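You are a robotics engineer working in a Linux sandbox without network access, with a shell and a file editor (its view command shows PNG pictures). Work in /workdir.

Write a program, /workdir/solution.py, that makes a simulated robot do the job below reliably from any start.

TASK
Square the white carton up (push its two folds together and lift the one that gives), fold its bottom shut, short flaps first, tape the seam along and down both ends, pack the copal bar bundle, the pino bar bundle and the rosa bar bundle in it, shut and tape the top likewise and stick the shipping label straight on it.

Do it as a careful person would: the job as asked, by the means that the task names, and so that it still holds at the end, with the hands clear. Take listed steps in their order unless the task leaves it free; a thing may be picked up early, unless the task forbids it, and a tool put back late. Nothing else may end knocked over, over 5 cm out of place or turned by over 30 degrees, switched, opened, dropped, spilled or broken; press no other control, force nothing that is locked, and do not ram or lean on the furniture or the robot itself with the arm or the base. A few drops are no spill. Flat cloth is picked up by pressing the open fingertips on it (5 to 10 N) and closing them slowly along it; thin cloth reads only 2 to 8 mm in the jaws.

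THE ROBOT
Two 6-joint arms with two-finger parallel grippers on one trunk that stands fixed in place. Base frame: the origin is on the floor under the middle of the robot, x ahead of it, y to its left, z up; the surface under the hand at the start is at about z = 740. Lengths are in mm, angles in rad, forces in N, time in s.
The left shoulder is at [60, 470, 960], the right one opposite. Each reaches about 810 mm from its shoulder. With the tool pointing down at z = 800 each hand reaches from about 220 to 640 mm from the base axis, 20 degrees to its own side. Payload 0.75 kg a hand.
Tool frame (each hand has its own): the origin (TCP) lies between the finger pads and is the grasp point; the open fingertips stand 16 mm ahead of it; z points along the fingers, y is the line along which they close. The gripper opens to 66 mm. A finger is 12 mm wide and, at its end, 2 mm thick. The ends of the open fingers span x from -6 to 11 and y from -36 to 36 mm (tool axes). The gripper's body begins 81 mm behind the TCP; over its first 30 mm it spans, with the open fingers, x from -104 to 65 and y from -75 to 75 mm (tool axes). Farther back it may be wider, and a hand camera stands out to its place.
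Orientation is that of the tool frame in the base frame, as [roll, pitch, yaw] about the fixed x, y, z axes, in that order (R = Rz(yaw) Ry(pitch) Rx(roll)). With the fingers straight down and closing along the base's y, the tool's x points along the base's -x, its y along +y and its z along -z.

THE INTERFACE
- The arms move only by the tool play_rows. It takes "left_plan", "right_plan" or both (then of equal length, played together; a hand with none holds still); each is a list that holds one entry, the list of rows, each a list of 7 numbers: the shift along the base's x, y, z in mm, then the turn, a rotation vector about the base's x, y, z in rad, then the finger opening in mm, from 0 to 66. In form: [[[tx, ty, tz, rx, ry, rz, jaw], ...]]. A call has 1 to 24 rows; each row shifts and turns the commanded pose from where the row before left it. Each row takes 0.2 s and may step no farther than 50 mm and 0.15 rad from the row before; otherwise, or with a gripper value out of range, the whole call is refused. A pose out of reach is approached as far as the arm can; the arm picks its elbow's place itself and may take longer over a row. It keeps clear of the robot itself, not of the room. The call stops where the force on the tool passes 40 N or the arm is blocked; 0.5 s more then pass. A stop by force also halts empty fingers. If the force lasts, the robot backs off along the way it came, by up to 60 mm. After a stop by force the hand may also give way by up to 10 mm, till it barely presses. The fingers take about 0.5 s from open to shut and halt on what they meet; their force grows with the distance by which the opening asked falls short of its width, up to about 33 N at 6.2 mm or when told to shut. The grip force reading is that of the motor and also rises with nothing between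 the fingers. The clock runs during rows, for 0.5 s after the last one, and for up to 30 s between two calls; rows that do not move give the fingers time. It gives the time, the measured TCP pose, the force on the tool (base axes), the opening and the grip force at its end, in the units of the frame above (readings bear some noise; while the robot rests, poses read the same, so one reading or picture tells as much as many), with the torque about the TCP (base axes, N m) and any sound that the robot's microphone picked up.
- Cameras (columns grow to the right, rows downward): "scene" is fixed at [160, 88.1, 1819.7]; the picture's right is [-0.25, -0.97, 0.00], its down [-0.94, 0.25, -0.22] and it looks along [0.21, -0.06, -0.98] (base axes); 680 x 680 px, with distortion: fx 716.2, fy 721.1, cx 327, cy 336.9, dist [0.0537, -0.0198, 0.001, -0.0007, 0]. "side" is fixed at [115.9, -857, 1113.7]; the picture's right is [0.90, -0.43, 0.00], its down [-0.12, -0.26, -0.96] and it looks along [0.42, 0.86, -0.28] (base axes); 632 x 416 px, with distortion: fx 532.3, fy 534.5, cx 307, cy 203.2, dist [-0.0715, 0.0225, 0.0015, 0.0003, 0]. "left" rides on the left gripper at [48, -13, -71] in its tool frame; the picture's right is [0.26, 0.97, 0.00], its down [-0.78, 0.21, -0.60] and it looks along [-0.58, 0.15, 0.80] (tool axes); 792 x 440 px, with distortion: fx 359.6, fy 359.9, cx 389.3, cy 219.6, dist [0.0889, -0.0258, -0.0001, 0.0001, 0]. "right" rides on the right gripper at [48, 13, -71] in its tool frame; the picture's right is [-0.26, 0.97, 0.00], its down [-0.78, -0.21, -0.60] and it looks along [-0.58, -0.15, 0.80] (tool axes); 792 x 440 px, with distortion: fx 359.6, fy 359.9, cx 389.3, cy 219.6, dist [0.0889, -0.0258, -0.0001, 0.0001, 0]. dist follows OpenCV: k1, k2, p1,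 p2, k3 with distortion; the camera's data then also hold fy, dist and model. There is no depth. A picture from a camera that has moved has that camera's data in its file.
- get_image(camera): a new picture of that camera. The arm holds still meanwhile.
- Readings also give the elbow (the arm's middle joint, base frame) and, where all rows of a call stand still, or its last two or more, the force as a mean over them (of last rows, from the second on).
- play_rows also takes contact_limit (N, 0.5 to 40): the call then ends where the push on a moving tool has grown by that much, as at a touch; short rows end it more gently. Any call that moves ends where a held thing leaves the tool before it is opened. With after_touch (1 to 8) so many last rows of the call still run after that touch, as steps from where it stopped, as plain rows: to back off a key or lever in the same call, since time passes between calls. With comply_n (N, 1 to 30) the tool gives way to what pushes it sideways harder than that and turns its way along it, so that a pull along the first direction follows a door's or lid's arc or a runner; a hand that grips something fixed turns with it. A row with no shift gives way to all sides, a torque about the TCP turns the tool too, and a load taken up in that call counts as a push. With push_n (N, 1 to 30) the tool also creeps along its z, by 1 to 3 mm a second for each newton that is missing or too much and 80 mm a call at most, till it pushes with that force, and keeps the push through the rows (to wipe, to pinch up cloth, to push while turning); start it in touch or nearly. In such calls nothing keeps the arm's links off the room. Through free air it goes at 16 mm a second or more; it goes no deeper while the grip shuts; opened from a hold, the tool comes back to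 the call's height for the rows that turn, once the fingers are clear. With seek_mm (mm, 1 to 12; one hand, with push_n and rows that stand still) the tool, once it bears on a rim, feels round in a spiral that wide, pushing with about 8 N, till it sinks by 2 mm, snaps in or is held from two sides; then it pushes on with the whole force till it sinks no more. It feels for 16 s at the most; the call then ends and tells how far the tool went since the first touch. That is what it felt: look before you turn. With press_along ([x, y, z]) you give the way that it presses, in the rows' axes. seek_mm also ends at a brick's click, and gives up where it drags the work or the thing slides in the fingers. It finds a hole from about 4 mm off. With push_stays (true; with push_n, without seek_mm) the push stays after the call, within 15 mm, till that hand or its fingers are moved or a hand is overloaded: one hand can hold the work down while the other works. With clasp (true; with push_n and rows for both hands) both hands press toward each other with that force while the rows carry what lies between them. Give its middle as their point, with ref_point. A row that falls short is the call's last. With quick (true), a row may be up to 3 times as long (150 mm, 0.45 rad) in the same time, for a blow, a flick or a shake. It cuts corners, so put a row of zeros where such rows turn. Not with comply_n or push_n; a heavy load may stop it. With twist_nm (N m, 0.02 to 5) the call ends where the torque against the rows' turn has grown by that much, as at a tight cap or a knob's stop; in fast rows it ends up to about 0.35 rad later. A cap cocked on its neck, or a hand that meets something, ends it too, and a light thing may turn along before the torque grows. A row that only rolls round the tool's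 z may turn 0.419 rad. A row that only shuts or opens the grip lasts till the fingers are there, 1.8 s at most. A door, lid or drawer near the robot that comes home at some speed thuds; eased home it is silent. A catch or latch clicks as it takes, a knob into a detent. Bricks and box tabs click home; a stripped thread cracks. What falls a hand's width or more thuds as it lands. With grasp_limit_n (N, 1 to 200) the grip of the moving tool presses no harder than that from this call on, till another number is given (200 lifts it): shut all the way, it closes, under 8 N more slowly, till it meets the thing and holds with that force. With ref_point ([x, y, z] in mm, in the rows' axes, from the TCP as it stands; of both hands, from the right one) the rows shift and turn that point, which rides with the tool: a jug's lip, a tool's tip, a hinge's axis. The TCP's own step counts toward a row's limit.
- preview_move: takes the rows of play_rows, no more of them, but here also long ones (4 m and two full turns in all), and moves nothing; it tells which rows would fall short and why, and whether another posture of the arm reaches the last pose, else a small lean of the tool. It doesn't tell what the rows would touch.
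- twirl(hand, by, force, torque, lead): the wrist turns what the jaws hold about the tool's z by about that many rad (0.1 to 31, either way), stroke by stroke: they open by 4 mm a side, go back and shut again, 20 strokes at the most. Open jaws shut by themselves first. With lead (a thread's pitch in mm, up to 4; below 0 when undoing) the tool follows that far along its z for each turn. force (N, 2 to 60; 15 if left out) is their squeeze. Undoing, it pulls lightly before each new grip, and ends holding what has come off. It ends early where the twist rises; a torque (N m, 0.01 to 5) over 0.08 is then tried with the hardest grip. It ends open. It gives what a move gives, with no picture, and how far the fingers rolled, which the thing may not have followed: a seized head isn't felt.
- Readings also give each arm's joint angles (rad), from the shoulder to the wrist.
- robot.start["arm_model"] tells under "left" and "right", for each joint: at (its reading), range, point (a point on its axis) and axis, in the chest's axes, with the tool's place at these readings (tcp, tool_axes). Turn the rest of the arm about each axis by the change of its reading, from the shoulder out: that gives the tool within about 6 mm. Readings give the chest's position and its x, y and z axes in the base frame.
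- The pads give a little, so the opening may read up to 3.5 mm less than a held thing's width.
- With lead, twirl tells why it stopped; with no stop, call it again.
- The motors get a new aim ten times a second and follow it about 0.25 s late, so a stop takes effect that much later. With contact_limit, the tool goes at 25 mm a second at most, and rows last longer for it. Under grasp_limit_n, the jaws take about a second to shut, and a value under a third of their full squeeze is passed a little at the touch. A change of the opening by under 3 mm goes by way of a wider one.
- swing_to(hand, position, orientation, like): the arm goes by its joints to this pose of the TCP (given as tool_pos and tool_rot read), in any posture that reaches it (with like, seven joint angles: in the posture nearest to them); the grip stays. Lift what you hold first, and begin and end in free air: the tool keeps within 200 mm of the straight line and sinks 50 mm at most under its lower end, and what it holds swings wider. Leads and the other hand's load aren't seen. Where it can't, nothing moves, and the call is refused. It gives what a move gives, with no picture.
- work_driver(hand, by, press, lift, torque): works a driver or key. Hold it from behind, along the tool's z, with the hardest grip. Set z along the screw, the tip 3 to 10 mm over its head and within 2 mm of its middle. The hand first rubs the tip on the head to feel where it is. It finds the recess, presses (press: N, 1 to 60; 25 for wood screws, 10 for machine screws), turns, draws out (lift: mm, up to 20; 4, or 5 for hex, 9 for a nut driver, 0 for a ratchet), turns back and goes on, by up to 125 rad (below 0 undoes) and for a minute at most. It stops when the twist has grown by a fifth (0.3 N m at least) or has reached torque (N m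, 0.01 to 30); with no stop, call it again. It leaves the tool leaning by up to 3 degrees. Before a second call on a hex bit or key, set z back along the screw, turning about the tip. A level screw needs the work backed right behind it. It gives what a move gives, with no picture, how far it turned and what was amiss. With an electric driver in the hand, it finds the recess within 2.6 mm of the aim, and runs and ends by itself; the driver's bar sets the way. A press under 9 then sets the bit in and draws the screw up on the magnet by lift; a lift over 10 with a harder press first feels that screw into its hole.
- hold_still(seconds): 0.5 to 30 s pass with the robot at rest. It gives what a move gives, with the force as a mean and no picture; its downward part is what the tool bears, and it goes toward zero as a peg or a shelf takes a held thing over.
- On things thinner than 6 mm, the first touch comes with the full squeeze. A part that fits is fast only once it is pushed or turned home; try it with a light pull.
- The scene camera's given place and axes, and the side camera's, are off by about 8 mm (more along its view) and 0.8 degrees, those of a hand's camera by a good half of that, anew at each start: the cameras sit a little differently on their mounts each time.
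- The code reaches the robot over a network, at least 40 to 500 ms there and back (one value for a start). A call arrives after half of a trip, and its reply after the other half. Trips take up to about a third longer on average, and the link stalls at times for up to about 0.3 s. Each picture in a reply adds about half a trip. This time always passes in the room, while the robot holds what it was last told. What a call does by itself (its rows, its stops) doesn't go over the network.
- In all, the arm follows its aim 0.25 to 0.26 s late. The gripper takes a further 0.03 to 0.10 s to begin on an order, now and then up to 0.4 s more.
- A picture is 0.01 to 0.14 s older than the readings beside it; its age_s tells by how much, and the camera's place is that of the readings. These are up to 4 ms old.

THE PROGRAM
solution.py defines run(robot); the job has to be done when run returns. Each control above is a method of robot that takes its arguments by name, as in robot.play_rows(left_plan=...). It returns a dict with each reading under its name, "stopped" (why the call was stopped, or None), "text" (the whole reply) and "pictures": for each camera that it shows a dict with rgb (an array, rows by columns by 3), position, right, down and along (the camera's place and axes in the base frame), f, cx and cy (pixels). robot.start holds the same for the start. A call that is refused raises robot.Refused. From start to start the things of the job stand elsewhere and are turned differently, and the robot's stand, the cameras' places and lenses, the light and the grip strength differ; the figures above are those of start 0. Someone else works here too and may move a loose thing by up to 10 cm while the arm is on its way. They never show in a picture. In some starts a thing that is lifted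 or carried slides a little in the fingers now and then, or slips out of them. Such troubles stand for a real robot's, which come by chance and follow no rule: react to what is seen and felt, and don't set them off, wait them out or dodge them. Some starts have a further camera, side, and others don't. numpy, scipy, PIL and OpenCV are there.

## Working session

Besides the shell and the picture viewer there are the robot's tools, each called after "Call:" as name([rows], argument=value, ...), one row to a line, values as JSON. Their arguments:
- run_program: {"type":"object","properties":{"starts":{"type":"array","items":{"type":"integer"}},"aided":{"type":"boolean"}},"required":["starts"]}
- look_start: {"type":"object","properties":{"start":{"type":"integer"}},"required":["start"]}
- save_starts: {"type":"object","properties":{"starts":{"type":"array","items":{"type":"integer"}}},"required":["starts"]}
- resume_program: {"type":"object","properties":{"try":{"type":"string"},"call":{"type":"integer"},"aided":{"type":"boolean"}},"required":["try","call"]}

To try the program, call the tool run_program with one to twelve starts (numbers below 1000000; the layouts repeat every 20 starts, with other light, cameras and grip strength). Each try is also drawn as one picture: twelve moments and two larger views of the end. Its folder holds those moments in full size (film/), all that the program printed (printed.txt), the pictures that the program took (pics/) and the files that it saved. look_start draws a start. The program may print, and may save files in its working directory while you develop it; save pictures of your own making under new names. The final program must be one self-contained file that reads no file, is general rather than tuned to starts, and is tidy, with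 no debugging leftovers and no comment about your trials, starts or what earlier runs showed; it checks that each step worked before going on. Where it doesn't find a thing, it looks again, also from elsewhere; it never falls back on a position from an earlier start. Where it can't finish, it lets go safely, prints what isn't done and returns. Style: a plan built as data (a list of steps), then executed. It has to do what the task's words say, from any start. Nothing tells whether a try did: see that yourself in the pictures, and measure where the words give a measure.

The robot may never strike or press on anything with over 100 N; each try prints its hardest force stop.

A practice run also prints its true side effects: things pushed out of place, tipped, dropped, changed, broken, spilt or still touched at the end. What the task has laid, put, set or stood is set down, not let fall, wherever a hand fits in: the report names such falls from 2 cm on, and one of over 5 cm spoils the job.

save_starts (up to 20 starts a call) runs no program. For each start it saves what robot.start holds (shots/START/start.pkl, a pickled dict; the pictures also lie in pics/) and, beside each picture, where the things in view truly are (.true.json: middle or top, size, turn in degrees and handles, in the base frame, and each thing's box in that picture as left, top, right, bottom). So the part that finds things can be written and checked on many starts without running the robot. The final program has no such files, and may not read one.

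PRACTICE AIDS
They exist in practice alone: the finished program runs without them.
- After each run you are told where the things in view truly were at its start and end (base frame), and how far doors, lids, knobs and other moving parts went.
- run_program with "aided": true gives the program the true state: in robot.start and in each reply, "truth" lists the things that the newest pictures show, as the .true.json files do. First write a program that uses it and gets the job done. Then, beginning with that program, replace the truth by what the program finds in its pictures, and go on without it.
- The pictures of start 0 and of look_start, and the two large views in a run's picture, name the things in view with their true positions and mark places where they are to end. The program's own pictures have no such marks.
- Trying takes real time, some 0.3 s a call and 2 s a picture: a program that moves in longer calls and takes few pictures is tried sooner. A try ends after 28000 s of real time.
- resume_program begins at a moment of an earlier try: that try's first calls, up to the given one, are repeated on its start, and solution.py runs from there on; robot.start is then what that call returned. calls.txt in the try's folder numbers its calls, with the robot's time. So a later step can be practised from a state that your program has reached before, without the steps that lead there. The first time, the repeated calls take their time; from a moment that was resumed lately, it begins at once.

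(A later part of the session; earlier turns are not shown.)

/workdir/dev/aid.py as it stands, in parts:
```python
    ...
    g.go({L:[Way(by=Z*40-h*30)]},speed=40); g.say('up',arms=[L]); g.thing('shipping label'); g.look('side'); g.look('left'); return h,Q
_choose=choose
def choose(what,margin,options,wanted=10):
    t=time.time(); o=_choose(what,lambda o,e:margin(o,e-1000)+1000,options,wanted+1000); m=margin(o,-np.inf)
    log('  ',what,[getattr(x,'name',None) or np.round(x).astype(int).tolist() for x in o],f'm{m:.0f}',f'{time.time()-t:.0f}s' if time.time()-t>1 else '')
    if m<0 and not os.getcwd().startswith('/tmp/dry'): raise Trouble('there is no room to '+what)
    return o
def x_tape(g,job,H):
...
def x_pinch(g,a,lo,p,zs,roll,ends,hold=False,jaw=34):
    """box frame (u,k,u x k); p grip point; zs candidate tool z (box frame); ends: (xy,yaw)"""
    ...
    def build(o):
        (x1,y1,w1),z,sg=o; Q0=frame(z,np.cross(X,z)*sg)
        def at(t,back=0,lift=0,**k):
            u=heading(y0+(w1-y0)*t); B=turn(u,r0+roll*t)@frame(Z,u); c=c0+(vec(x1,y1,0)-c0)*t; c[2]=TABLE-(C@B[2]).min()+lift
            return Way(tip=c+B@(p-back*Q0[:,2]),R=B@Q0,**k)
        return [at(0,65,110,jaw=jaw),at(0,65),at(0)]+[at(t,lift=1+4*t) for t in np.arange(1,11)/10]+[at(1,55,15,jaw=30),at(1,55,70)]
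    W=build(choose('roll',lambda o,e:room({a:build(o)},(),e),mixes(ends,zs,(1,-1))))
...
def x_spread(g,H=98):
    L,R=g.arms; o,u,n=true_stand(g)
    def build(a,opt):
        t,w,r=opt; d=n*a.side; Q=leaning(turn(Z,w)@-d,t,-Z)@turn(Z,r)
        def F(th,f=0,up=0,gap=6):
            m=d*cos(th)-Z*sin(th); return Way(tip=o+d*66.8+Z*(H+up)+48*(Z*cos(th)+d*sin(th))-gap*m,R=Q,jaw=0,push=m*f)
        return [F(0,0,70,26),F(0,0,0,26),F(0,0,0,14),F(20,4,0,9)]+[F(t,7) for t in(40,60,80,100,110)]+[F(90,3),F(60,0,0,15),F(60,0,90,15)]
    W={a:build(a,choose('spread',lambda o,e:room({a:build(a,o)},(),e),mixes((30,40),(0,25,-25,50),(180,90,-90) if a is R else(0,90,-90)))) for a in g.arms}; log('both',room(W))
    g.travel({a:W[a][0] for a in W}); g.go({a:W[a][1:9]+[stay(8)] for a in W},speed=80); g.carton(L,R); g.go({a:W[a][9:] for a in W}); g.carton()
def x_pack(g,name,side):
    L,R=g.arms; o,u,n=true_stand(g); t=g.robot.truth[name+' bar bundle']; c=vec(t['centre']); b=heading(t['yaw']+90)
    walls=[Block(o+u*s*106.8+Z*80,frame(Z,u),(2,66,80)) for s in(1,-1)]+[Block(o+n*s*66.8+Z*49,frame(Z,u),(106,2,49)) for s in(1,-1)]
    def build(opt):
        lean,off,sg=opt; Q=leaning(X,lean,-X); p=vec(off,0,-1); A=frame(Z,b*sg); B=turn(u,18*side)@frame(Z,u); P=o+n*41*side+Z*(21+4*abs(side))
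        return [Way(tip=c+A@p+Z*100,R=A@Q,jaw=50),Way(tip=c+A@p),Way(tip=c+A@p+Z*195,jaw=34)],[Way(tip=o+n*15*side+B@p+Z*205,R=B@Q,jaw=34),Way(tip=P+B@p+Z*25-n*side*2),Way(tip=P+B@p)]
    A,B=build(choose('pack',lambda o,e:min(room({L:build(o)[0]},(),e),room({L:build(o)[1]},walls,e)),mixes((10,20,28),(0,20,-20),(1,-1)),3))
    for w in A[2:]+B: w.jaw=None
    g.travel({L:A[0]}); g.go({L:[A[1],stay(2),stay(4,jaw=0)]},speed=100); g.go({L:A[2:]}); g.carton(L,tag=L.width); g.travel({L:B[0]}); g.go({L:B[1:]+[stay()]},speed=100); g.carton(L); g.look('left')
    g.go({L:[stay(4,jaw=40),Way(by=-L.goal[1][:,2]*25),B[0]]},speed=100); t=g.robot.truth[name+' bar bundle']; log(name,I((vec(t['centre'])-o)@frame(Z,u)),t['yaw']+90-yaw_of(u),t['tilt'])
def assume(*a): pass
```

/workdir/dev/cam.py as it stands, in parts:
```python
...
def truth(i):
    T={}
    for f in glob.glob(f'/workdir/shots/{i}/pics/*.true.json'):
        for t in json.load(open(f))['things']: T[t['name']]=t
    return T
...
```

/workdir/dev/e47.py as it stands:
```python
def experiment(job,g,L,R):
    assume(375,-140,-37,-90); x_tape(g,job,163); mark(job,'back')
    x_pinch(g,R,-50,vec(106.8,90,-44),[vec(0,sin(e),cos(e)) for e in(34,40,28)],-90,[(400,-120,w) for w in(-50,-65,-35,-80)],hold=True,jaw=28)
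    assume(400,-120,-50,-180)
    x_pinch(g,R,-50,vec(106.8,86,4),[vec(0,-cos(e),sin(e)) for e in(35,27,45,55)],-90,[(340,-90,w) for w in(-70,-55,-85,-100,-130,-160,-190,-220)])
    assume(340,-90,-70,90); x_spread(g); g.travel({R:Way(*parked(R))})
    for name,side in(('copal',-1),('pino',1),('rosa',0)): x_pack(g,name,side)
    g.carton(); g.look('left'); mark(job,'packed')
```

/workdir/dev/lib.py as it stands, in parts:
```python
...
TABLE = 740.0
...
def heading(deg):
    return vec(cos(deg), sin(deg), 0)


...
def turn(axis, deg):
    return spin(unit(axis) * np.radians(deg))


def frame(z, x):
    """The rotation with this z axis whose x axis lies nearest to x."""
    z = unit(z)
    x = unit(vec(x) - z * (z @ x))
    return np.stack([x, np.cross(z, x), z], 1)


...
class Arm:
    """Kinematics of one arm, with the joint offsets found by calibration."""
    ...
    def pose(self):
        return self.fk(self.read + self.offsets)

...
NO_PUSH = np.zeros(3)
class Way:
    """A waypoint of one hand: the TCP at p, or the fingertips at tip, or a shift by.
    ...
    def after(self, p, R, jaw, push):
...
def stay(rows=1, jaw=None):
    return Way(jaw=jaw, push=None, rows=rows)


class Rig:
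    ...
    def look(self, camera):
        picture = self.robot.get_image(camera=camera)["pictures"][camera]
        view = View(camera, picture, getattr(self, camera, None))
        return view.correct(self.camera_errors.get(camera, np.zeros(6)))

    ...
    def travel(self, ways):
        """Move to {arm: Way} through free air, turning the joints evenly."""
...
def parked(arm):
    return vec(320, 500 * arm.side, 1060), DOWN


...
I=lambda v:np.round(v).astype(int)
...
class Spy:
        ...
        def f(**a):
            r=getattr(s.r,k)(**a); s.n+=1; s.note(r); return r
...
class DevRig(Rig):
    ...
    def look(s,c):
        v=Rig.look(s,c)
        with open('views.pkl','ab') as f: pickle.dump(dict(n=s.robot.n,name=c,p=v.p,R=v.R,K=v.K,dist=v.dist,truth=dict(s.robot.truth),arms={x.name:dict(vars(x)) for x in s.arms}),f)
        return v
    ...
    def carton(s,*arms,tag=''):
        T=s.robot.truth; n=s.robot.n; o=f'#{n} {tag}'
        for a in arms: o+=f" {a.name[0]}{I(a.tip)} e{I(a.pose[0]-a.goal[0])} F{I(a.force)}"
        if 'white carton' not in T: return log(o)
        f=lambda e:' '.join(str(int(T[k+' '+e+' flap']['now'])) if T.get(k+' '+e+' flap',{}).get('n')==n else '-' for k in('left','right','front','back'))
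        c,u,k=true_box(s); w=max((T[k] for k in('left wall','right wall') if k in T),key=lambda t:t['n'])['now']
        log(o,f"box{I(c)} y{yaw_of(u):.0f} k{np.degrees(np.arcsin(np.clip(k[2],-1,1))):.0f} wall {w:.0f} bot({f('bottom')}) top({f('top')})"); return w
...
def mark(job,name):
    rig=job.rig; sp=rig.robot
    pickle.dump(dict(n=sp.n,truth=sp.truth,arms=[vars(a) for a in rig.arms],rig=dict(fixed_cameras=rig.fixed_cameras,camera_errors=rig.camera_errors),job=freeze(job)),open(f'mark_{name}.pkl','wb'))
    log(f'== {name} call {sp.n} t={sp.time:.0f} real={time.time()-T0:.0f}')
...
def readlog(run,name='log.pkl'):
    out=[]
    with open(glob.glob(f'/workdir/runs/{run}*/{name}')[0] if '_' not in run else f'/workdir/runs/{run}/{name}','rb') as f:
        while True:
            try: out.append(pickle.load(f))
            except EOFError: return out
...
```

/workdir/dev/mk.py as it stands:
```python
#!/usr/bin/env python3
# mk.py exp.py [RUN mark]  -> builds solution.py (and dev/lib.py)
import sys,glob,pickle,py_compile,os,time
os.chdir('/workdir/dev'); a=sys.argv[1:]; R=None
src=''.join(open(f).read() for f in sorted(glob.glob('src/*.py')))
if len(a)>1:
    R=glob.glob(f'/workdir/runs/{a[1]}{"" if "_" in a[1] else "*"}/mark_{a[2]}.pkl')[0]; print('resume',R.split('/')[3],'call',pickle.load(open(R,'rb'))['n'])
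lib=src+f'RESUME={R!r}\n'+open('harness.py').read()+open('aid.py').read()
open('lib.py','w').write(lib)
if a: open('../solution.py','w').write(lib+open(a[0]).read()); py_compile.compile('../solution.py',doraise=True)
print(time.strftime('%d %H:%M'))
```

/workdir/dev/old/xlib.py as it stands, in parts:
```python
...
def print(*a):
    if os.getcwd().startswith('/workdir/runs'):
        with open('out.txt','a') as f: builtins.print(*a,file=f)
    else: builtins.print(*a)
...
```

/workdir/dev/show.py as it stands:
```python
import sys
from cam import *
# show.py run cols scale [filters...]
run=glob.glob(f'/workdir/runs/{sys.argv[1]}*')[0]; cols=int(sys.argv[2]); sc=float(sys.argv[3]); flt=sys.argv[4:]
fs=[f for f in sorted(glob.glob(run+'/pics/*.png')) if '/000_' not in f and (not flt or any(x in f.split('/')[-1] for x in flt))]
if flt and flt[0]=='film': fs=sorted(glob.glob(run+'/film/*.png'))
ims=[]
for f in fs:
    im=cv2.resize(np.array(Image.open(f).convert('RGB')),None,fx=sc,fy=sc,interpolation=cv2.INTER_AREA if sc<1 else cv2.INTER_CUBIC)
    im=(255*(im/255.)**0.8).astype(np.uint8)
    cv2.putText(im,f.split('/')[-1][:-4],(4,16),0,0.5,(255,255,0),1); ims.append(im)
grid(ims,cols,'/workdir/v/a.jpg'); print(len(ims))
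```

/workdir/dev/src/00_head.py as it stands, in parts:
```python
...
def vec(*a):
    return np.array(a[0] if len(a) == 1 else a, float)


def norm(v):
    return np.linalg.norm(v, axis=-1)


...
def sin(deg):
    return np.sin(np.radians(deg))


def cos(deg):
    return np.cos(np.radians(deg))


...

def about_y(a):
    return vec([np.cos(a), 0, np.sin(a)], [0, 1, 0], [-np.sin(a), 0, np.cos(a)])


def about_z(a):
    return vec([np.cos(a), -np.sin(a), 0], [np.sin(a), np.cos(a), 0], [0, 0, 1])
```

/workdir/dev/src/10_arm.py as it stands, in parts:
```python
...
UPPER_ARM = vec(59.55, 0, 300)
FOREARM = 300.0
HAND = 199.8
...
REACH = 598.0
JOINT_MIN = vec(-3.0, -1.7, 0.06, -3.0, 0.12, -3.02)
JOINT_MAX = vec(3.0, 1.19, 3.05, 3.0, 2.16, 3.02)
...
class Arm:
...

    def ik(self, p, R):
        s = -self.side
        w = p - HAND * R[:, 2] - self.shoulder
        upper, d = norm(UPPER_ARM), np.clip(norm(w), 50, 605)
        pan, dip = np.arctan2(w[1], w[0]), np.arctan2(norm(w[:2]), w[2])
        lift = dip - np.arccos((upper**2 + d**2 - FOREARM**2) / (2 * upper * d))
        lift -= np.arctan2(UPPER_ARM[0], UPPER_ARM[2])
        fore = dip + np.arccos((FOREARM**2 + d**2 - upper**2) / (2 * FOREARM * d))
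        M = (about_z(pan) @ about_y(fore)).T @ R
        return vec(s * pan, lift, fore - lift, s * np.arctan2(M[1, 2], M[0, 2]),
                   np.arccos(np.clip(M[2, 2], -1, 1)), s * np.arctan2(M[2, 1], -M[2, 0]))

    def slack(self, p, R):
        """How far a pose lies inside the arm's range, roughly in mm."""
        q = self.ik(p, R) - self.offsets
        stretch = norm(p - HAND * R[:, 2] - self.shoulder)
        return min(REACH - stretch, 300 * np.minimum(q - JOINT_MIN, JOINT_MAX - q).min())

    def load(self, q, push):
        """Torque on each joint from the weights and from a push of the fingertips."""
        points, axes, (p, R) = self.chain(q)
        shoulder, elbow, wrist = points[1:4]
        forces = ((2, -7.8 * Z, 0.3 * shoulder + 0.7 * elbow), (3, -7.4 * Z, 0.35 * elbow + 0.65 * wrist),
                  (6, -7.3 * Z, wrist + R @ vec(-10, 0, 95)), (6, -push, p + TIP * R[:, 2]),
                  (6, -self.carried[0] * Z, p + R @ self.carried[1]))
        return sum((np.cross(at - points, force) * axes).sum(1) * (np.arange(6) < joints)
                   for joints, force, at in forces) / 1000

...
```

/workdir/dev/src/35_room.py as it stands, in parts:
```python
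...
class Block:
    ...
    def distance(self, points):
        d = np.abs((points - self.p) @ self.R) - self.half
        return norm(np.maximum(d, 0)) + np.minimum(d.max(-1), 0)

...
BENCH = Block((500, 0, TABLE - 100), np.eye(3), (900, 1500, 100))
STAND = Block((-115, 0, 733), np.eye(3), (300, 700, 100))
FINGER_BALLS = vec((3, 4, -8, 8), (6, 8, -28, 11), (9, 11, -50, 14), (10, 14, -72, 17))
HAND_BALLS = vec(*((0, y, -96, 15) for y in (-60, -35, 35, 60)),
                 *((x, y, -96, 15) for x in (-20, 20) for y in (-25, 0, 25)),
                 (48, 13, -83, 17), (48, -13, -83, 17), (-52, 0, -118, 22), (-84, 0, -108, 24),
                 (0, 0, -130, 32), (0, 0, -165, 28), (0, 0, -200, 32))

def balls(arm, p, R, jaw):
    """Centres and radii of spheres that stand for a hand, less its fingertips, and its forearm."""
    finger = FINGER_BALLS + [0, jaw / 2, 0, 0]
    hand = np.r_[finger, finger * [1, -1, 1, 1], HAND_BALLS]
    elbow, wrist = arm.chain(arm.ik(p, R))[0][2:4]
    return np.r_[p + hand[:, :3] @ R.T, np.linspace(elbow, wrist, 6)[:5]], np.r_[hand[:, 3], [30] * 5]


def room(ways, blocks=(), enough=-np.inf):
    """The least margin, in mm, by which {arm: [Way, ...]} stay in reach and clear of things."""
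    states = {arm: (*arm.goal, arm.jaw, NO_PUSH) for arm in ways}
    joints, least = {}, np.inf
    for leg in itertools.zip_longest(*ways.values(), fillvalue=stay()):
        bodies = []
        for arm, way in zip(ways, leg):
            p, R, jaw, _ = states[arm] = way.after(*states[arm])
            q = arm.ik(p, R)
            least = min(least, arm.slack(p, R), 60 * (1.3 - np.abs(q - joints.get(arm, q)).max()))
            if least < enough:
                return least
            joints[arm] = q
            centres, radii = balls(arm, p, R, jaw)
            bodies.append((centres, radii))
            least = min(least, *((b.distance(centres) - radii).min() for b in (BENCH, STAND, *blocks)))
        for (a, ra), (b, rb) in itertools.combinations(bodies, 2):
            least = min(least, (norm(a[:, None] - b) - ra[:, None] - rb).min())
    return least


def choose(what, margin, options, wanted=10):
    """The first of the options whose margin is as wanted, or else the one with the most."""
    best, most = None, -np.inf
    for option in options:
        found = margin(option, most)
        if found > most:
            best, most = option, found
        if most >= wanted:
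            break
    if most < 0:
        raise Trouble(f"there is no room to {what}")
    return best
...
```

```bash
cd /workdir/dev; python3 - <<'E'
import re
def sub(f,a,b):
    s=open(f).read(); assert a in s,(f,a); open(f,'w').write(s.replace(a,b))
sub('src/00_head.py','''def about_y(a):
    return vec([np.cos(a), 0, np.sin(a)], [0, 1, 0], [-np.sin(a), 0, np.cos(a)])


def about_z(a):
    return vec([np.cos(a), -np.sin(a), 0], [np.sin(a), np.cos(a), 0], [0, 0, 1])
''','''def about_y(a):
    c, s, o = np.cos(a), np.sin(a), 0 * a
    return vec([c, o, -s], [o, o + 1, o], [s, o, c]).T


def about_z(a):
    c, s, o = np.cos(a), np.sin(a), 0 * a
    return vec([c, s, o], [-s, c, o], [o, o, o + 1]).T
''')
s=open('src/10_arm.py').read()
a=s.index('    def ik(self'); b=s.index('    def load(')
s=s[:a]+'''    def ik(self, p, R):
        """The joint angles for a pose, or for each of a stack of poses."""
        s = -self.side
        w = p - HAND * R[..., 2] - self.shoulder
        upper, d = norm(UPPER_ARM), np.clip(norm(w), 50, 605)
        pan, dip = np.arctan2(w[..., 1], w[..., 0]), np.arctan2(norm(w[..., :2]), w[..., 2])
        lift = dip - np.arccos((upper**2 + d**2 - FOREARM**2) / (2 * upper * d))
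        lift -= np.arctan2(UPPER_ARM[0], UPPER_ARM[2])
        fore = dip + np.arccos((FOREARM**2 + d**2 - upper**2) / (2 * FOREARM * d))
        M = (about_y(-fore) @ about_z(-pan) @ R).T
        return vec(s * pan, lift, fore - lift, s * np.arctan2(M[2, 1], M[2, 0]),
                   np.arccos(np.clip(M[2, 2], -1, 1)), s * np.arctan2(M[1, 2], -M[0, 2])).T

    def slack(self, p, R):
        """How far a pose lies inside the arm's range, roughly in mm."""
        q = self.ik(p, R) - self.offsets
        stretch = norm(p - HAND * R[..., 2] - self.shoulder)
        return np.minimum(REACH - stretch, 300 * np.minimum(q - JOINT_MIN, JOINT_MAX - q).min(-1))

'''+s[b:]
open('src/10_arm.py','w').write(s)
s=open('src/35_room.py').read()
a=s.index('def balls('); b=s.index('def choose(')
s=s[:a]+'''def balls(arm, p, R, jaw):
    """Spheres (x, y, z, radius) that stand for the fingers, the hand and the arm in each of the poses."""
    finger = FINGER_BALLS + np.outer(jaw, [0, 0.5, 0, 0])[:, None]
    hand = np.concatenate([finger, finger * [1, -1, 1, 1], np.tile(HAND_BALLS, (len(p), 1, 1))], 1)
    hand[..., :3] = p[:, None] + hand[..., :3] @ R.transpose(0, 2, 1)
    q = arm.ik(p, R)
    elbow = arm.shoulder + about_z(-arm.side * q[:, 0]) @ about_y(q[:, 1]) @ UPPER_ARM
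    fore = np.linspace(elbow, p - HAND * R[..., 2], 6, axis=1)[:, :5]
    return np.concatenate([hand, np.insert(fore, 3, 30, axis=2)], 1)


def margins(ways, blocks=(), touched=()):
    """Yield the margins, in mm, by which {arm: [Way, ...]} stay in reach and clear of things.

    The fingers, but no other part, may meet the blocks that are touched.
    """
    count, bodies = max(map(len, ways.values())), []
    for arm, route in ways.items():
        states = [(*arm.goal, arm.jaw, NO_PUSH)]
        for way in route + [stay()] * (count - len(route)):
            states.append(way.after(*states[-1]))
        p, R, jaw, _ = map(vec, zip(*states[1:]))
        yield arm.slack(p, R)
        q = arm.ik(p, R)
        yield 60 * (1.6 - np.abs(np.diff(q, axis=0, prepend=q[:1])))
        bodies.append(balls(arm, p, R, jaw))
    for body in bodies:
        for some, part in ((BENCH, STAND, *blocks), body), (touched, body[:, 2 * len(FINGER_BALLS):]):
            for block in some:
                yield block.distance(part[..., :3]) - part[..., 3]
    for a, b in itertools.combinations(bodies, 2):
        yield norm(a[:, :, None, :3] - b[:, None, :, :3]) - a[:, :, None, 3] - b[:, None, :, 3]


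def room(ways, blocks=(), touched=(), enough=-np.inf):
    """The least of those margins; the search ends early once it is not enough."""
    least = np.inf
    for margin in margins(ways, blocks, touched):
        least = min(least, margin.min())
        if least < enough:
            break
    return least


'''+s[b:]
open('src/35_room.py','w').write(s)
s=open('aid.py').read()
s=s.replace(",(),e)",",(),(),e)").replace(",walls,e)",",walls,(),e)")
s=s.replace('''_choose=choose
''','''_choose=choose; _room=room; WHY=None
def room(ways,blocks=(),touched=(),enough=-np.inf):
    if WHY is not None:
        names=[a.name[0]+k for a in ways for k in('.reach','.jump')]+[f'{a.name[0]}.{k}' for a in ways for k in['bench','stand']+[f'b{I(b.p)}' for b in(*blocks,*touched)]]+['arms']
        for k,m in zip(names,margins(ways,blocks,touched)):
            i=np.unravel_index(m.argmin(),m.shape); x=''
            if 'reach' in k:
                a=[a for a in ways if a.name[0]==k[0]][0]; st=(*a.goal,a.jaw,NO_PUSH)
                for w in ways[a][:i[0]+1]: st=w.after(*st)
                q=a.ik(*st[:2])-a.offsets; j=np.minimum(q-JOINT_MIN,JOINT_MAX-q); x=f'q{j.argmin()+1}={q[j.argmin()]:.1f}' if abs(300*j.min()-m.min())<.01 else ''
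            WHY.append((m.min(),f'{k}{[int(j) for j in i]}{x}'))
    return _room(ways,blocks,touched,enough)
''').replace("    t=time.time(); o=_choose(what,lambda o,e:margin(o,e-1000)+1000,options,wanted+1000); m=margin(o,-np.inf)","    global WHY\n    t=time.time(); o=_choose(what,lambda o,e:margin(o,e-1000)+1000,options,wanted+1000); WHY=[]; m=margin(o,-np.inf); why=min(WHY)[1]; WHY=None").replace("f'm{m:.0f}',","f'm{m:.0f}',why,")
open('aid.py','w').write(s)
E
./mk.py e47.py 031 long; python3 dry.py 4 | grep -v '^#' | cut -c1-130; cat ../runs/045*/pics/*true.json 2>/dev/null | head -c 300; python3 - <<'E'
import sys; sys.path.insert(0,'/workdir/dev')
import cam
for i in range(20):
    T=cam.truth(i); f=lambda k:(lambda t:f"{t['centre'][0]:.0f},{t['centre'][1]:.0f},{t['yaw']:.0f}" if t else '-')(T.get(k))
    print(i,'|'.join(f(k) for k in('white carton','label feeder','copal bar bundle','pino bar bundle','rosa bar bundle','leaflet')),{tuple(t['size']) for k,t in T.items() if k in('white carton','shipping label','copal bar bundle','pino bar bundle','rosa bar bundle')}-{(34,175,25),(210,96,4),(60,90,0)},[(k[:6],t['centre'][:2]) for k,t in T.items() if not any(x in k for x in('carton','label','copal','pino','rosa','leaflet','inside'))])
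E
```

```text
resume 031_start4 call 142
23 01:01
 gun unseen w 0
 gun unseen w 0
== back call 166 t=74 real=0
   roll [[400, -120, -65], [0, 1, 1], -1] m12 r.reach[14]q5=2.1 
   roll [[340, -90, -100], [0, -1, 1], -1] m-32 r.jump[3, 5] 
SLACK -8 right [ 374.8 -204.6  986.7] [0.46, 0.69, 1.06, 0.62, 2.15, 0.77] g.go({a:[stay(3,jaw=30)]+W[13:]}); g.carton()
   spread [40, 50, 0] m-5 l.reach[11] 
   spread [30, 0, 180] m33 r.stand[8, 4] 
both -4.848103382218596
SLACK 3 right [ 369.5 -198.6  986.1] [0.49, 0.66, 1.08, 0.58, 2.11, 0.67] g.travel({a:W[a][0] for a in W}); g.go({a:W[a][1:9]+[sta
SLACK -5 left [438.3 -45.8 977.2] [0.75, 0.99, 0.4, 0.64, 1.46, -1.14] g.travel({a:W[a][0] for a in W}); g.go({a:W[a][1:9]+[stay(8
   pack [20, 0, 1] m1 l.b[ 277 -113  789][2, 5] 
SLACK -4 left [435.2 -45.4 972.2] [0.77, 0.98, 0.42, 0.59, 1.46, -1.01] g.travel({L:A[0]}); g.go({L:[A[1],stay(2),stay(4,jaw=0)]},
copal [-138   63   13] 79.0 0
   pack [10, -20, 1] m2 l.b[403 -67 789][2, 1] 
SLACK 3 left [342. -65. 959.] [1.18, 0.87, 0.58, -0.3, 1.5, -0.07] g.travel({L:A[0]}); g.go({L:[A[1],stay(2),stay(4,jaw=0)]},speed
SLACK 3 left [342. -65. 959.] [1.18, 0.87, 0.58, -0.3, 1.5, -0.07] g.go({L:[stay(4,jaw=40),Way(by=-L.goal[1][:,2]*25),B[0]]},speed
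pino [-240   44   13] 50.0 0
   pack [20, 0, 1] m9 l.b[303  10 820][1, 18] 
rosa [-372   89   13] 279.0 0
== packed call 205 t=203 real=1
time 203
0 482,-105,-108|-|363,85,-87|363,147,-90|348,311,173|- set() []
1 391,-101,-114|581,176,-104|405,73,-89|351,158,-96|362,300,138|- set() []
2 399,-104,-87|-|290,90,-89|289,142,-90|345,267,101|- set() []
3 261,-123,-86|504,143,-52|278,36,-90|299,100,-88|351,265,-164|- set() []
4 377,-93,-88|507,195,-72|352,61,-81|299,151,-110|296,290,119|- set() []
5 458,-217,-88|-|446,-15,-82|480,94,-90|429,204,-79|- set() []
6 298,-111,-95|524,187,-78|306,66,-93|328,143,-83|290,225,-90|- set() []
7 430,-221,-87|574,116,-81|352,-63,-96|351,29,-112|345,203,83|701,-202,-98 set() []
8 410,-164,-118|-|386,20,-86|423,98,-93|419,229,135|- set() []
9 371,-207,-60|575,45,-89|370,-26,-81|296,41,-91|332,183,60|- set() []
10 293,-84,-73|-|321,84,-96|318,175,-91|381,284,-94|- set() []
11 455,-188,-84|552,28,-95|458,188,104|346,-4,-91|353,75,-87|- set() []
12 446,-233,-80|553,-24,-79|343,-68,-93|360,3,-99|330,161,55|- set() []
13 449,-223,-85|-|340,-18,-81|363,47,-90|366,208,-165|- set() []
14 423,-187,-127|-|304,-9,-86|387,62,-93|384,184,39|684,-241,-90 set() []
15 321,-147,-102|565,161,-116|371,21,-90|362,102,-85|344,240,149|- set() []
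16 384,-191,-100|581,86,-106|384,-14,-85|347,69,-98|360,159,-73|682,-221,-94 set() []
17 350,-34,-86|585,228,-108|479,112,-94|376,180,-95|376,319,-74|- set() []
18 342,-158,-108|551,181,-94|462,18,-92|336,107,-76|352,254,155|670,-174,-90 set() []
19 356,-160,-124|-|288,9,-80|332,84,-93|302,227,26|- set() []
```

```bash
cd /workdir/dev; cat > /tmp/st.py <<'E'
import sys; sys.path.insert(0,'/workdir/dev')
import lib; from lib import *
L,R=Arm('left',1),Arm('right',-1)
for a in(L,R): a.goal=parked(a)
def build(c0,y0,r0,p,z,sg,roll,x1,y1,w1,lo=-50):
    C=vec(list(itertools.product((-108,108),(lo,113),(-68.6,68.6)))); Q0=frame(z,np.cross(X,z)*sg)
    def at(t,back=0,lift=0,**k):
        u=heading(y0+(w1-y0)*t); B=turn(u,r0+roll*t)@frame(Z,u); c=c0+(vec(x1,y1,0)-c0)*t; c[2]=TABLE-(C@B[2]).min()+lift
        return Way(tip=c+B@(p-back*Q0[:,2]),R=B@Q0,**k)
    return [at(0,55,jaw=30),at(0)]+[at(t,lift=1+4*t) for t in np.arange(1,7)/6]+[at(1,40,15,jaw=30)]
def why(w):
    lib.WHY=[]; m=room(w); return f'{m:.0f} '+min(lib.WHY)[1][2:]
for y0 in(-65,-45,-20):
  for end in(1,-1):
    for sg in(1,-1):
        rs=sorted([(room({R:build(vec(400,-120,0),y0,-180,vec(106.8*end,86,4),vec(0,-cos(e),sin(e)),sg,-90,340,-70,w)}),e,w) for e in(25,35,45,55) for w in range(y0-140,y0+141,20)])[::-1]
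        print(y0,end,sg,[(round(m),e,w) for m,e,w in rs[:5]],why({R:build(vec(400,-120,0),y0,-180,vec(106.8*end,86,4),vec(0,-cos(rs[0][1]),sin(rs[0][1])),sg,-90,340,-70,rs[0][2])}))
E
time python3 /tmp/st.py
```

```text
-65 1 1 [(-4, 55, -185), (-5, 55, -165), (-7, 55, -145), (-10, 55, -125), (-10, 45, -145)] -4 jump[2, 3]
-65 1 -1 [(-4, 55, -185), (-5, 55, -165), (-7, 55, -145), (-10, 55, -125), (-10, 45, -145)] -4 jump[2, 3]
-65 -1 1 [(-9, 55, -165), (-10, 55, -185), (-13, 55, -205), (-16, 55, -145), (-24, 45, -145)] -9 reach[5]
-65 -1 -1 [(8, 55, 75), (8, 55, 55), (8, 55, 35), (-9, 55, -165), (-9, 45, 75)] 8 stand[1, 18]
-45 1 1 [(-12, 45, 75), (-12, 35, 75), (-13, 45, 95), (-13, 35, 95), (-13, 55, 95)] -12 reach[6]
-45 1 -1 [(-12, 45, 75), (-12, 35, 75), (-13, 45, 95), (-13, 35, 95), (-13, 55, 95)] -12 reach[6]
-45 -1 1 [(-4, 55, -185), (-13, 55, -165), (-18, 55, -145), (-24, 45, -145), (-24, 45, -165)] -4 reach[4]
-45 -1 -1 [(-4, 55, -185), (-10, 45, -185), (-11, 45, -145), (-13, 45, -165), (-13, 55, -165)] -4 reach[4]
-20 1 1 [(-6, 55, 100), (-11, 45, 100), (-11, 55, 120), (-12, 35, 80), (-12, 25, 80)] -6 reach[4]
-20 1 -1 [(37, 55, -100), (36, 45, -100), (31, 55, -120), (31, 45, -120), (26, 55, -140)] 37 jump[2, 5]
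-20 -1 1 [(9, 55, 120), (8, 55, 100), (7, 55, 80), (5, 55, 60), (2, 55, 40)] 9 jump[2, 3]
-20 -1 -1 [(9, 55, 120), (8, 55, 100), (7, 55, 80), (5, 55, 60), (2, 55, 40)] 9 jump[2, 3]
real	0m1.616s
user	0m1.665s
sys	0m0.087s
```

```bash
cd /workdir/dev; cat > e47.py <<'E'
def experiment(job,g,L,R):
    assume(375,-140,-37,-90); x_tape(g,job,163); mark(job,'back')
    x_pinch(g,R,-50,vec(106.8,90,-44),[vec(0,sin(e),cos(e)) for e in(34,40,28)],-90,[(380,-115,w) for w in(-65,)],hold=True,jaw=28)
    assume(380,-115,-65,-180); g.travel({R:Way(*parked(R))}); mark(job,'side')
    x_pinch(g,L,-50,vec(-106.8,86,-10),[vec(0,-cos(e),sin(e)) for e in(45,52,35)],-90,[(350,-105,w) for w in(-60,-50,-70)])
    assume(350,-105,-60,90); mark(job,'up'); x_spread(g); g.travel({R:Way(*parked(R))})
    for name,side in(('copal',-1),('pino',1),('rosa',0)): x_pack(g,name,side)
    g.carton(); g.look('left'); mark(job,'packed')
E
sed -i 's/mixes((30,40),(0,25,-25,50),/mixes((30,40,48),(0,25,-25,50,75),/' aid.py
./mk.py e47.py 031 long; python3 dry.py 4 | grep -v '^#' | cut -c1-130
```

```text
resume 031_start4 call 142
23 01:01
 gun unseen w 0
 gun unseen w 0
== back call 166 t=74 real=0
   roll [[380, -115, -65], [0, 1, 1], -1] m16 r.jump[5, 5] 
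== side call 173 t=99 real=0
   roll [[350, -105, -60], [0, -1, 1], 1] m-30 l.reach[0] 
SLACK -11 left [236.8 -50.9 996.1] [1.42, 0.97, 0.3, -0.55, 1.98, -1.48] g.travel({a:W[0]});
SLACK -8 left [210.4 -56.2 978.7] [1.5, 1.03, 0.3, -0.68, 1.99, -1.43] g.go({a:W[1:3]+[stay(),stay(3,jaw=0)]},speed=80); g.carton(
== up call 177 t=116 real=0
   spread [30, 75, 0] m19 l.reach[11] 
   spread [30, 0, 180] m36 r.stand[8, 21] 
both 18.685533238677067
   pack [20, 0, 1] m1 l.b[ 292 -138  789][2, 5] 
SLACK 2 left [ 338.  -105.6  958.3] [1.03, 0.9, 0.55, 0.31, 1.34, 0.02] g.travel({L:A[0]}); g.go({L:[A[1],stay(2),stay(4,jaw=0)]},
SLACK 2 left [ 338.  -105.6  958.3] [1.03, 0.9, 0.55, 0.31, 1.34, 0.02] g.go({L:[stay(4,jaw=40),Way(by=-L.goal[1][:,2]*25),B[0]]},
copal [-143   85   13] 69.0 0
   pack [28, 20, 1] m-0 l.b[408 -72 789][2, 2] 
pino [-247   84   13] 39.99999999999999 0
   pack [28, 20, 1] m6 l.b[ 292 -138  789][2, 8] 
rosa [-369  151   13] 269.0 0
== packed call 206 t=209 real=1
time 209
```

```bash
cd /workdir/dev; sed -i 's/at(0,65,110,jaw=jaw),at(0,65),/at(0,50,110 if hold else 45,jaw=jaw),at(0,50),/; s/    g.travel({a:W\[0\]}); $/    g.travel({a:W[0]}) if hold else (g.travel({a:Way(tip=c0+u0*p[0]+Z*170,R=W[0].R,jaw=jaw)}),g.go({a:[W[0]]}))/' aid.py; sed -i 's/(380,-115,w)/(378,-102,w)/; s/assume(380,-115/assume(378,-102/' e47.py
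./mk.py e47.py 031 long; python3 dry.py 4 | grep -v '^#' | cut -c1-130 | head -9
```

```text
resume 031_start4 call 142
23 01:01
 gun unseen w 0
 gun unseen w 0
== back call 166 t=74 real=0
   roll [[378, -102, -65], [0, 1, 1], -1] m14 r.jump[5, 5] 
== side call 172 t=97 real=0
   roll [[350, -105, -60], [0, -1, 1], 1] m5 l.reach[0] 
SLACK 5 left [218.1 -58.7 915.6] [1.49, 0.98, 0.6, -0.63, 1.78, -1.28] g.travel({a:W[0]}) if hold else (g.travel({a:Way(tip=c0+u0*
== up call 177 t=113 real=0
   spread [30, 75, 0] m19 l.reach[11] 
```

Call:
resume_program(try="031_start4", call=142, aided=true)

```text
start 4: the program ran to its end; ended at 363 s after 29 calls; force stops 0; side effects: none; picture: runs/047_start4/film.png
truly, at the start (base frame, mm): white carton middle [377.0, -93.0, 742.0], turned -88.0 degrees; copal bar bundle middle [352.0, 61.0, 753.0], turned -81.0 degrees; white carton inside top [335.0, -95.0, 808.0], turned -88.0 degrees; pino bar bundle middle [299.0, 151.0, 753.0], turned -110.0 degrees; rosa bar bundle middle [296.0, 290.0, 753.0], turned 119.0 degrees; shipping label middle [471.0, 183.0, 815.0], turned -72.0 degrees; label feeder middle [507.0, 195.0, 777.0], turned -72.0 degrees; white carton left bottom flap middle [298.0, -56.0, 748.0], turned to 0.0 degrees (shut 90.0, open 0.0); white carton front bottom flap middle [296.0, -96.0, 742.0], turned to 0.0 degrees (shut 90.0, open 0.0); white carton left wall middle [376.0, -53.0, 748.0], turned to 2.0 degrees (shut 90.0, open 0.0); white carton left top flap middle [453.0, -50.0, 748.0], turned to 0.0 degrees (shut 90.0, open 0.0); white carton back bottom flap middle [302.0, -226.0, 750.0], turned to 0.0 degrees (shut 90.0, open 0.0); white carton front top flap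 middle [459.0, -90.0, 742.0], turned to 0.0 degrees (shut 90.0, open 0.0); white carton back wall middle [383.0, -223.0, 750.0], turned to 178.0 degrees (shut 90.0, open 0.0); white carton right bottom flap middle [307.0, -266.0, 744.0], turned to -0.0 degrees (shut 90.0, open 0.0); white carton right wall middle [384.0, -263.0, 744.0], turned to 2.0 degrees (shut 90.0, open 0.0)
truly, at the end (base frame, mm): white carton middle [435.0, -53.0, 854.0], turned 140.0 degrees; copal bar bundle middle [352.0, 61.0, 753.0], turned -81.0 degrees; white carton inside top [392.0, -104.0, 896.0], turned 140.0 degrees; pino bar bundle middle [299.0, 151.0, 753.0], turned -110.0 degrees; rosa bar bundle middle [296.0, 290.0, 753.0], turned 119.0 degrees; shipping label middle [471.0, 183.0, 815.0], turned -72.0 degrees; white carton right bottom flap middle [335.0, -57.0, 898.0], turned to 90.0 degrees (shut 90.0, open 0.0); white carton front bottom flap middle [414.0, -78.0, 902.0], turned to 90.3 degrees (shut 90.0, open 0.0); white carton right wall middle [310.0, -35.0, 854.0], turned to 89.5 degrees (shut 90.0, open 0.0); white carton back bottom flap middle [370.0, -129.0, 902.0], turned to 90.1 degrees (shut 90.0, open 0.0); white carton left bottom flap middle [449.0, -151.0, 897.0], turned to 91.4 degrees (shut 90.0, open 0.0); white carton right top flap middle [310.0, -35.0, 777.0], turned to -0.0 degrees (shut 90.0, open 0.0); white carton back wall middle [349.0, -155.0, 854.0], turned to 90.5 degrees (shut 90.0, open 0.0); white carton front top flap middle [434.0, -54.0, 773.0], turned to 3.3 degrees (shut 90.0, open 0.0); white carton left wall middle [474.0, -172.0, 854.0], turned to 89.5 degrees (shut 90.0, open 0.0); label feeder middle [507.0, 195.0, 777.0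], turned -72.0 degrees
truly, parts that move: white carton left bottom flap turns from 90 (shut) to 0 (open) degrees: 0 at the start, 0 to 91.6 on the way, 91.4 at the end; white carton front bottom flap turns from 90 (shut) to 0 (open) degrees: 0 at the start, 0 to 90.4 on the way, 90.3 at the end; white carton left wall turns from 90 (shut) to 0 (open) degrees: 2 at the start, 2 to 89.5 on the way, 89.5 at the end; white carton left top flap turns from 90 (shut) to 0 (open) degrees: 0 at the start, 0 to 0 on the way, 0 at the end; white carton back bottom flap turns from 90 (shut) to 0 (open) degrees: 0 at the start, 0 to 90.4 on the way, 90.1 at the end; white carton front top flap turns from 90 (shut) to 0 (open) degrees: 0 at the start, -1.7 to 15.7 on the way, 3.3 at the end; white carton back wall turns from 90 (shut) to 0 (open) degrees: 178 at the start, 90.5 to 178 on the way, 90.5 at the end; white carton right bottom flap turns from 90 (shut) to 0 (open) degrees: -0 at the start, -0 to 90 on the way, 90 at the end
```

```bash
cd /workdir/dev; ./o 047 260; python3 show.py 047 4 0.55 film
```

```text
01:04
--- 047_start4
 red tape gun {'centre': [476.5,-477.0,769.0],'yaw': -3.0,'tilt': 0,'foot_top_z': [740.0,798.0],'handles': [[381.5,-488.0,769.0]]} 
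 gun [array([4,-1,0]),array([98,16,-1])] w 21.9
 gun [array([4,-2,-1]),array([98,16,-2])] w 21.7
grip [25.4 -3.5 -13.1] 54
 heard rip,rip,rip
#153 [-92 11 -20 2 -6] roller[-87 1 13] true[-88 -1 11] w21.7 F[-5 4 4] box[1 -1]
 heard rip
#154 [-50 11 -12 3 -6] roller[-42 2 13] true[-44 2 12] w21.7 F[-3 4 4] box[1 -1]
 heard rip,rip,rip
#156 [90 11 30 2 -6] roller[88 3 15] true[84 1 13] w21.7 F[-2 -4 2] box[1 0]
 heard rip
#157 [125 0 52 0 -2] roller[128 0 -5] true[124 -2 -8] w21.7 F[-4 -4 -5] box[1 0]
 heard rip
#158 [113 -2 54 -7 0] roller[118 2 -13] true[122 0 -26] w22.2 F[8 2 -3] box[1 0]
 heard rip
#159 [113 -34 54 -7 -2] roller[117 2 -40] true[121 2 -53] w22.3 F[6 2 0] box[1 0]
 heard snap
#160 [116 -40 22 -4 0] roller[124 3 -38] true[134 0 -46] w22.3 F[6 3 0] box[1 0]
 red tape gun {'centre': [477.5,-481.0,769.0],'yaw': -12.0,'tilt': 0,'foot_top_z': [740.0,799.0],'handles': [[381.5,-478.0,769.0]]} 
#164 r[404 -481 747] e[1 3 0] F[0 0 5] box[374 -139 854] y143 k-90 wall 90 bot(91 90 90 90) top(- 0 0 -)
 red tape gun {'centre': [476.5,-482.0,769.0],'yaw': -12.0,'tilt': 0,'foot_top_z': [740.0,798.0],'handles': [[381.5,-478.0,769.0]]} 
== back call 165 t=340 real=120
 roll [[378,-102,-65],[0,1,1],-1] m15 r.jump[5,5] 
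#167 0.0 r[435 -234 763] e[1 3 0] F[-2 -1 2] box[388 -120 853] y145 k-89 wall 90 bot(91 89 90 90) top(0 - 15 1)
#169 r[345 -232 864] e[3 5 7] F[-6 -4 12] box[394 -114 855] y145 k-89 wall 90 bot(91 89 90 90) top(0 0 - -4)
#170 box[403 -108 854] y140 k-90 wall 90 bot(91 90 90 90) top(0 - 3 -1)
== side call 171 t=363 real=144
 roll [[350,-105,-60],[0,-1,1],1] m-184 l.reach[1]q2=1.8 
EXC Trouble('there is no room to roll') ['experiment:x_pinch(g,L,-50,vec(-106.8,86,-10),[vec(0,-cos(e),sin(e)) for e in(45,',"x_pinch:W=build(choose('roll',lambda o,e:room({a:build(o)},(),(),e),mixes(ends","choose:if m<0 and not os.getcwd().startswith('/tmp/dr
#171 363s FAIL | l [391 49 1020] e[0 3 2] r[0 -1 -1] F[0 -2 0] w0 | r [320 -498 1040] e[0 2 -4] r[0 0 0] F[4 -1 2] w30
#171 box[402 -108 854] y140 k-90 wall 90 bot(91 90 90 90) top(- 0 3 -)
12
```

View /workdir/runs/047_start4/film.png

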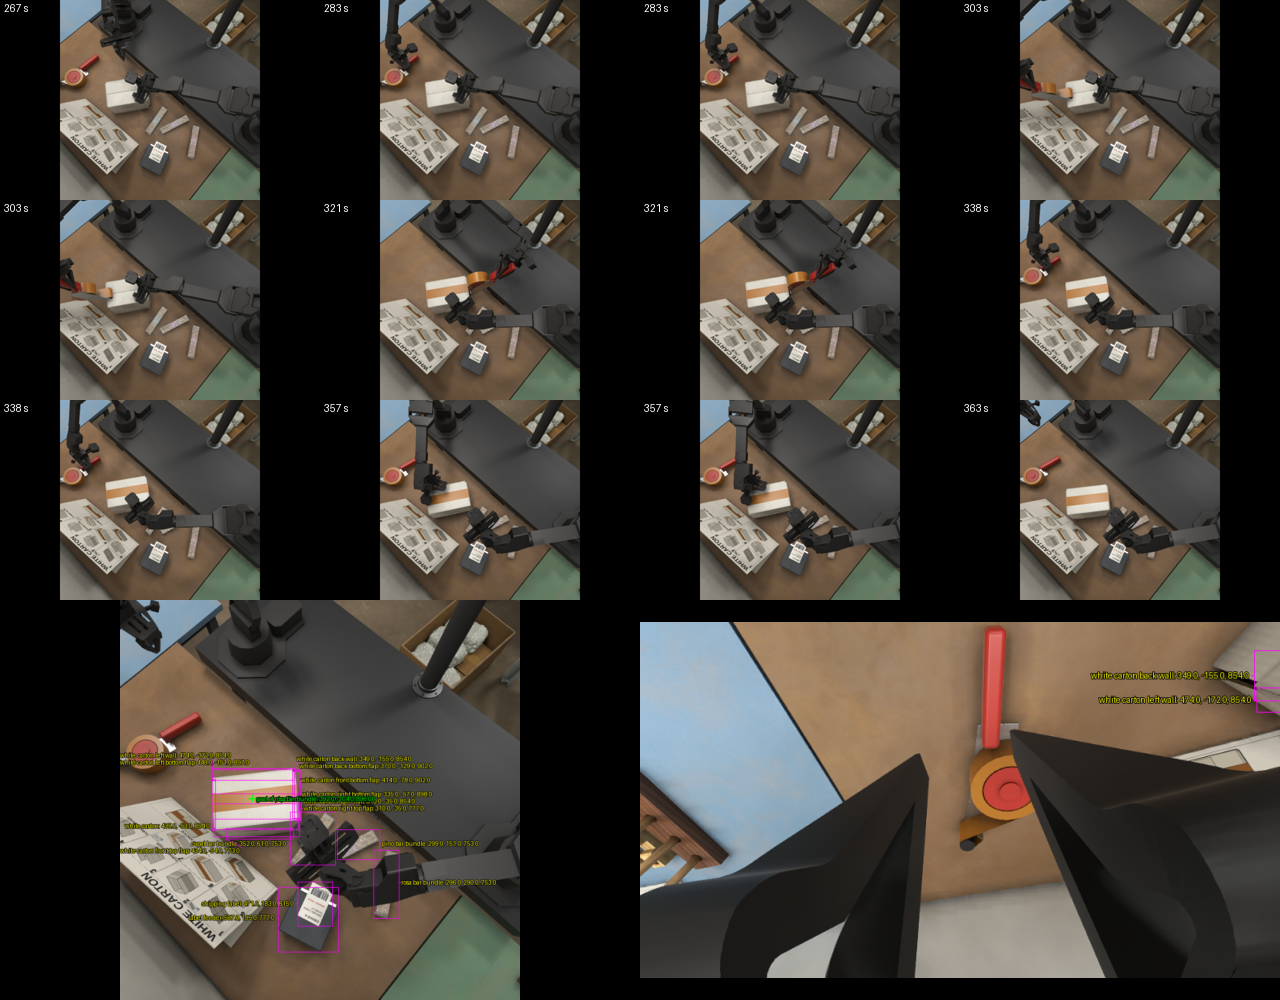

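```bash
cd /workdir/dev; cat e46.py; ./o 046; ./o 026 | tail -12 | cut -c1-200
```

```text
def experiment(job,g,L,R):
    g.go({L:[Way(by=Z*60)],R:[Way(by=Z*90)]})
    o,u,v=true_flat(g); S=vec(375,-140,TABLE)
    x_clasp(g,o,yaw_of(u),S,-75,-90,68.6,113,pivot=L)
    x_clasp(g,true_stand(g)[0],-75,S,-80,90,113,68.6,pivot=R)
    x_clasp(g,true_stand(g)[0],-80,S,-44,90,68.6,113,pivot=L)
01:05
--- 046_start4
left (45,0,1) 16
right (45,0,-1) 14
#116 l[369 -23 811] e[4 0 2] F[-2 14 2] r[374 -246 807] e[0 0 -1] F[-3 -13 3] box[371 -135 809] y-88 k-0 wall 90 bot(0 0 0 0) top(0 0 - 0)
#117 l[357 -25 876] e[1 2 -1] F[2 5 -2] r[388 -246 877] e[-1 2 0] F[-2 -9 0] box[370 -136 871] y-82 k-20 wall 92 bot(0 0 0 0) top(0 0 - 0)
#118 l[344 -34 854] e[-2 -2 1] F[0 1 1] r[399 -238 855] e[-5 11 2] F[-3 -2 1] box[369 -137 859] y-70 k-18 wall 61 bot(0 0 - 0) top(0 0 1 0)
#119 box[367 -130 806] y-71 k0 wall 75 bot(0 0 - 0) top(0 0 1 0)
left (35,0,1) 15
right (45,0,1) 16
#123 l[341 -22 855] e[3 -1 2] F[-3 9 2] r[393 -233 853] e[-3 5 0] F[4 -6 -1] box[359 -129 817] y-82 k-0 wall 85 bot(0 0 - 0) top(0 0 1 0)
#124 l[344 -29 884] e[-3 -4 7] F[3 -2 -1] r[390 -234 879] e[-4 11 3] F[0 0 2] box[360 -121 807] y-86 k-0 wall 78 bot(0 0 0 0) top(0 0 - 0)
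#125 l[351 -36 815] e[-4 -6 6] F[-2 3 2] r[390 -240 811] e[-4 10 2] F[1 0 1] box[360 -52 740] y-86 k-0 wall 26 bot(0 0 0 -) top(0 0 1 0)
#126 box[362 -53 740] y-86 k-0 wall 53 bot(0 0 0 0) top(0 0 - 0)
left (35,0,1) 15
right (45,-10,1) 15
#129 l[343 50 814] e[0 -8 6] F[-1 2 1] r[378 -151 813] e[-4 13 4] F[-3 -3 2] box[344 21 740] y-84 k-0 wall 22 bot(0 0 0 -) top(0 0 1 0)
#130 l[321 -2 885] e[5 -4 8] F[-2 2 0] r[413 -182 880] e[-8 13 3] F[4 2 -2] box[342 21 740] y-83 k-0 wall 44 bot(0 - 0 0) top(0 0 1 0)
#131 l[304 -60 857] e[9 2 3] F[1 -1 1] r[447 -205 854] e[-8 13 1] F[0 0 1] box[342 21 740] y-83 k-0 wall 44 bot(0 0 0 0) top(0 0 - 0)
#132 box[342 21 740] y-83 k-0 wall 44 bot(0 0 0 0) top(- 0 - 0)
#119 box[320 -142 808] y-70 k-0 wall 82 bot(0 0 - 0) top(0 0 - 0)
Traceback (most recent call last):
 File "solution.py",line 536,in run
 try: experiment(job,job.rig,job.rig.left,job.rig.right)
 ~~~~~~~~~~^^^^^^^^^^^^^^^^^^^^^^^^^^^^^^^^^^^^^^^^
 File "solution.py",line 589,in experiment
 g.go({L:[Way(by=-u*20),Way(by=Z*130-u*80)],R:[Way(by=u*20),Way(by=Z*160+u*30)]}); g.carton(); assert true_box(g)[2][2]<-0.9; mark(job,'stand')
 ^^^^^^^^^^^^^^^^^^^^^^
AssertionError

#119 207s FAIL | l [392 80 1000] e[0 0 -1] r[0 0 0] F[1 -2 -1] w0 | r [403 -289 1031] e[-2 1 0] r[0 0 0] F[-1 1 -2] w36
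#119 box[320 -142 808] y-70 k-0 wall 82 bot(0 0 - 0) top(0 0 - 0)
```

```bash
cd /workdir/dev; python3 - <<'E'
from lib import *
for r in readlog('047'):
    if r['n'] in(152,155,159,163,165,166,167,168):
        o=f"{r['n']}"
        for k,d in r['arms'].items():
            a=Arm.__new__(Arm); a.__dict__.update(d); o+=f" | {a.tip} e{a.pose[0]-a.goal[0]} F{I(a.force)} push{I(a.push)}"
        print(o,r['truth']['white carton']['centre'])
E
```

```text
152 | [ 337.6 -114.3  907.9] e[5.6 3.6 0.8] F[ 3 -3 12] push[  0   0 -22] | [ 585.2 -266.8 1025.1] e[ 0.1  0.4 -1.1] F[-6  0 -6] push[0 0 0] [414.5, -86.0, 854.0]
155 | [393.8 -83.  910.4] e[3.2 1.4 2.3] F[ 0  1 17] push[  0   0 -20] | [ 481.3 -189.7 1100.8] e[-4.   3.8  0.8] F[5 2 4] push[-2  2 -6] [413.5, -85.0, 854.0]
159 | [394.3 -83.  910.2] e[3.7 1.3 2.2] F[ 1  0 19] push[  0   0 -20] | [ 184.5   30.7 1008.1] e[ 0.8  1.2 -1.4] F[-4  5  0] push[ 6 -4 -2] [413.5, -85.0, 854.0]
163 | [394.3 -83.1 910.4] e[3.7 1.3 2.3] F[ 0  0 19] push[  0   0 -20] | [ 480.9 -498.3 1003.2] e[-0.4  2.7 -3.8] F[ 0  0 -3] push[0 0 0] [413.5, -85.0, 854.0]
165 | [394.4 -83.1 910.3] e[3.8 1.3 2.2] F[-1  0 19] push[  0   0 -20] | [ 403.3 -481.1  864. ] e[ 0.2  3.3 -3. ] F[-1  0 -2] push[0 0 0] [413.5, -85.0, 854.0]
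166 | [394.4 -83.1 910.3] e[3.8 1.3 2.2] F[ 1 -1 20] push[  0   0 -20] | [ 408.8 -269.4  897.9] e[ 0.4  1.4 -3. ] F[ 4  0 -2] push[0 0 0] [413.5, -85.0, 854.0]
167 | [395.  -82.5 908.1] e[4.4 1.8 0. ] F[-1  0 18] push[  0   0 -20] | [ 434.5 -234.2  762.8] e[ 1.4  3.2 -0.3] F[-2 -1  2] push[3 4 0] [426.5, -66.0, 851.0]
168 | [ 391.9   46.9 1018.6] e[1.3 1.2 0.6] F[ 3 -3 -1] push[0 0 0] | [ 434.5 -235.   760.6] e[ 1.4  2.4 -2.5] F[-1 -1  2] push[0 0 0] [420.5, -71.0, 854.0]
```

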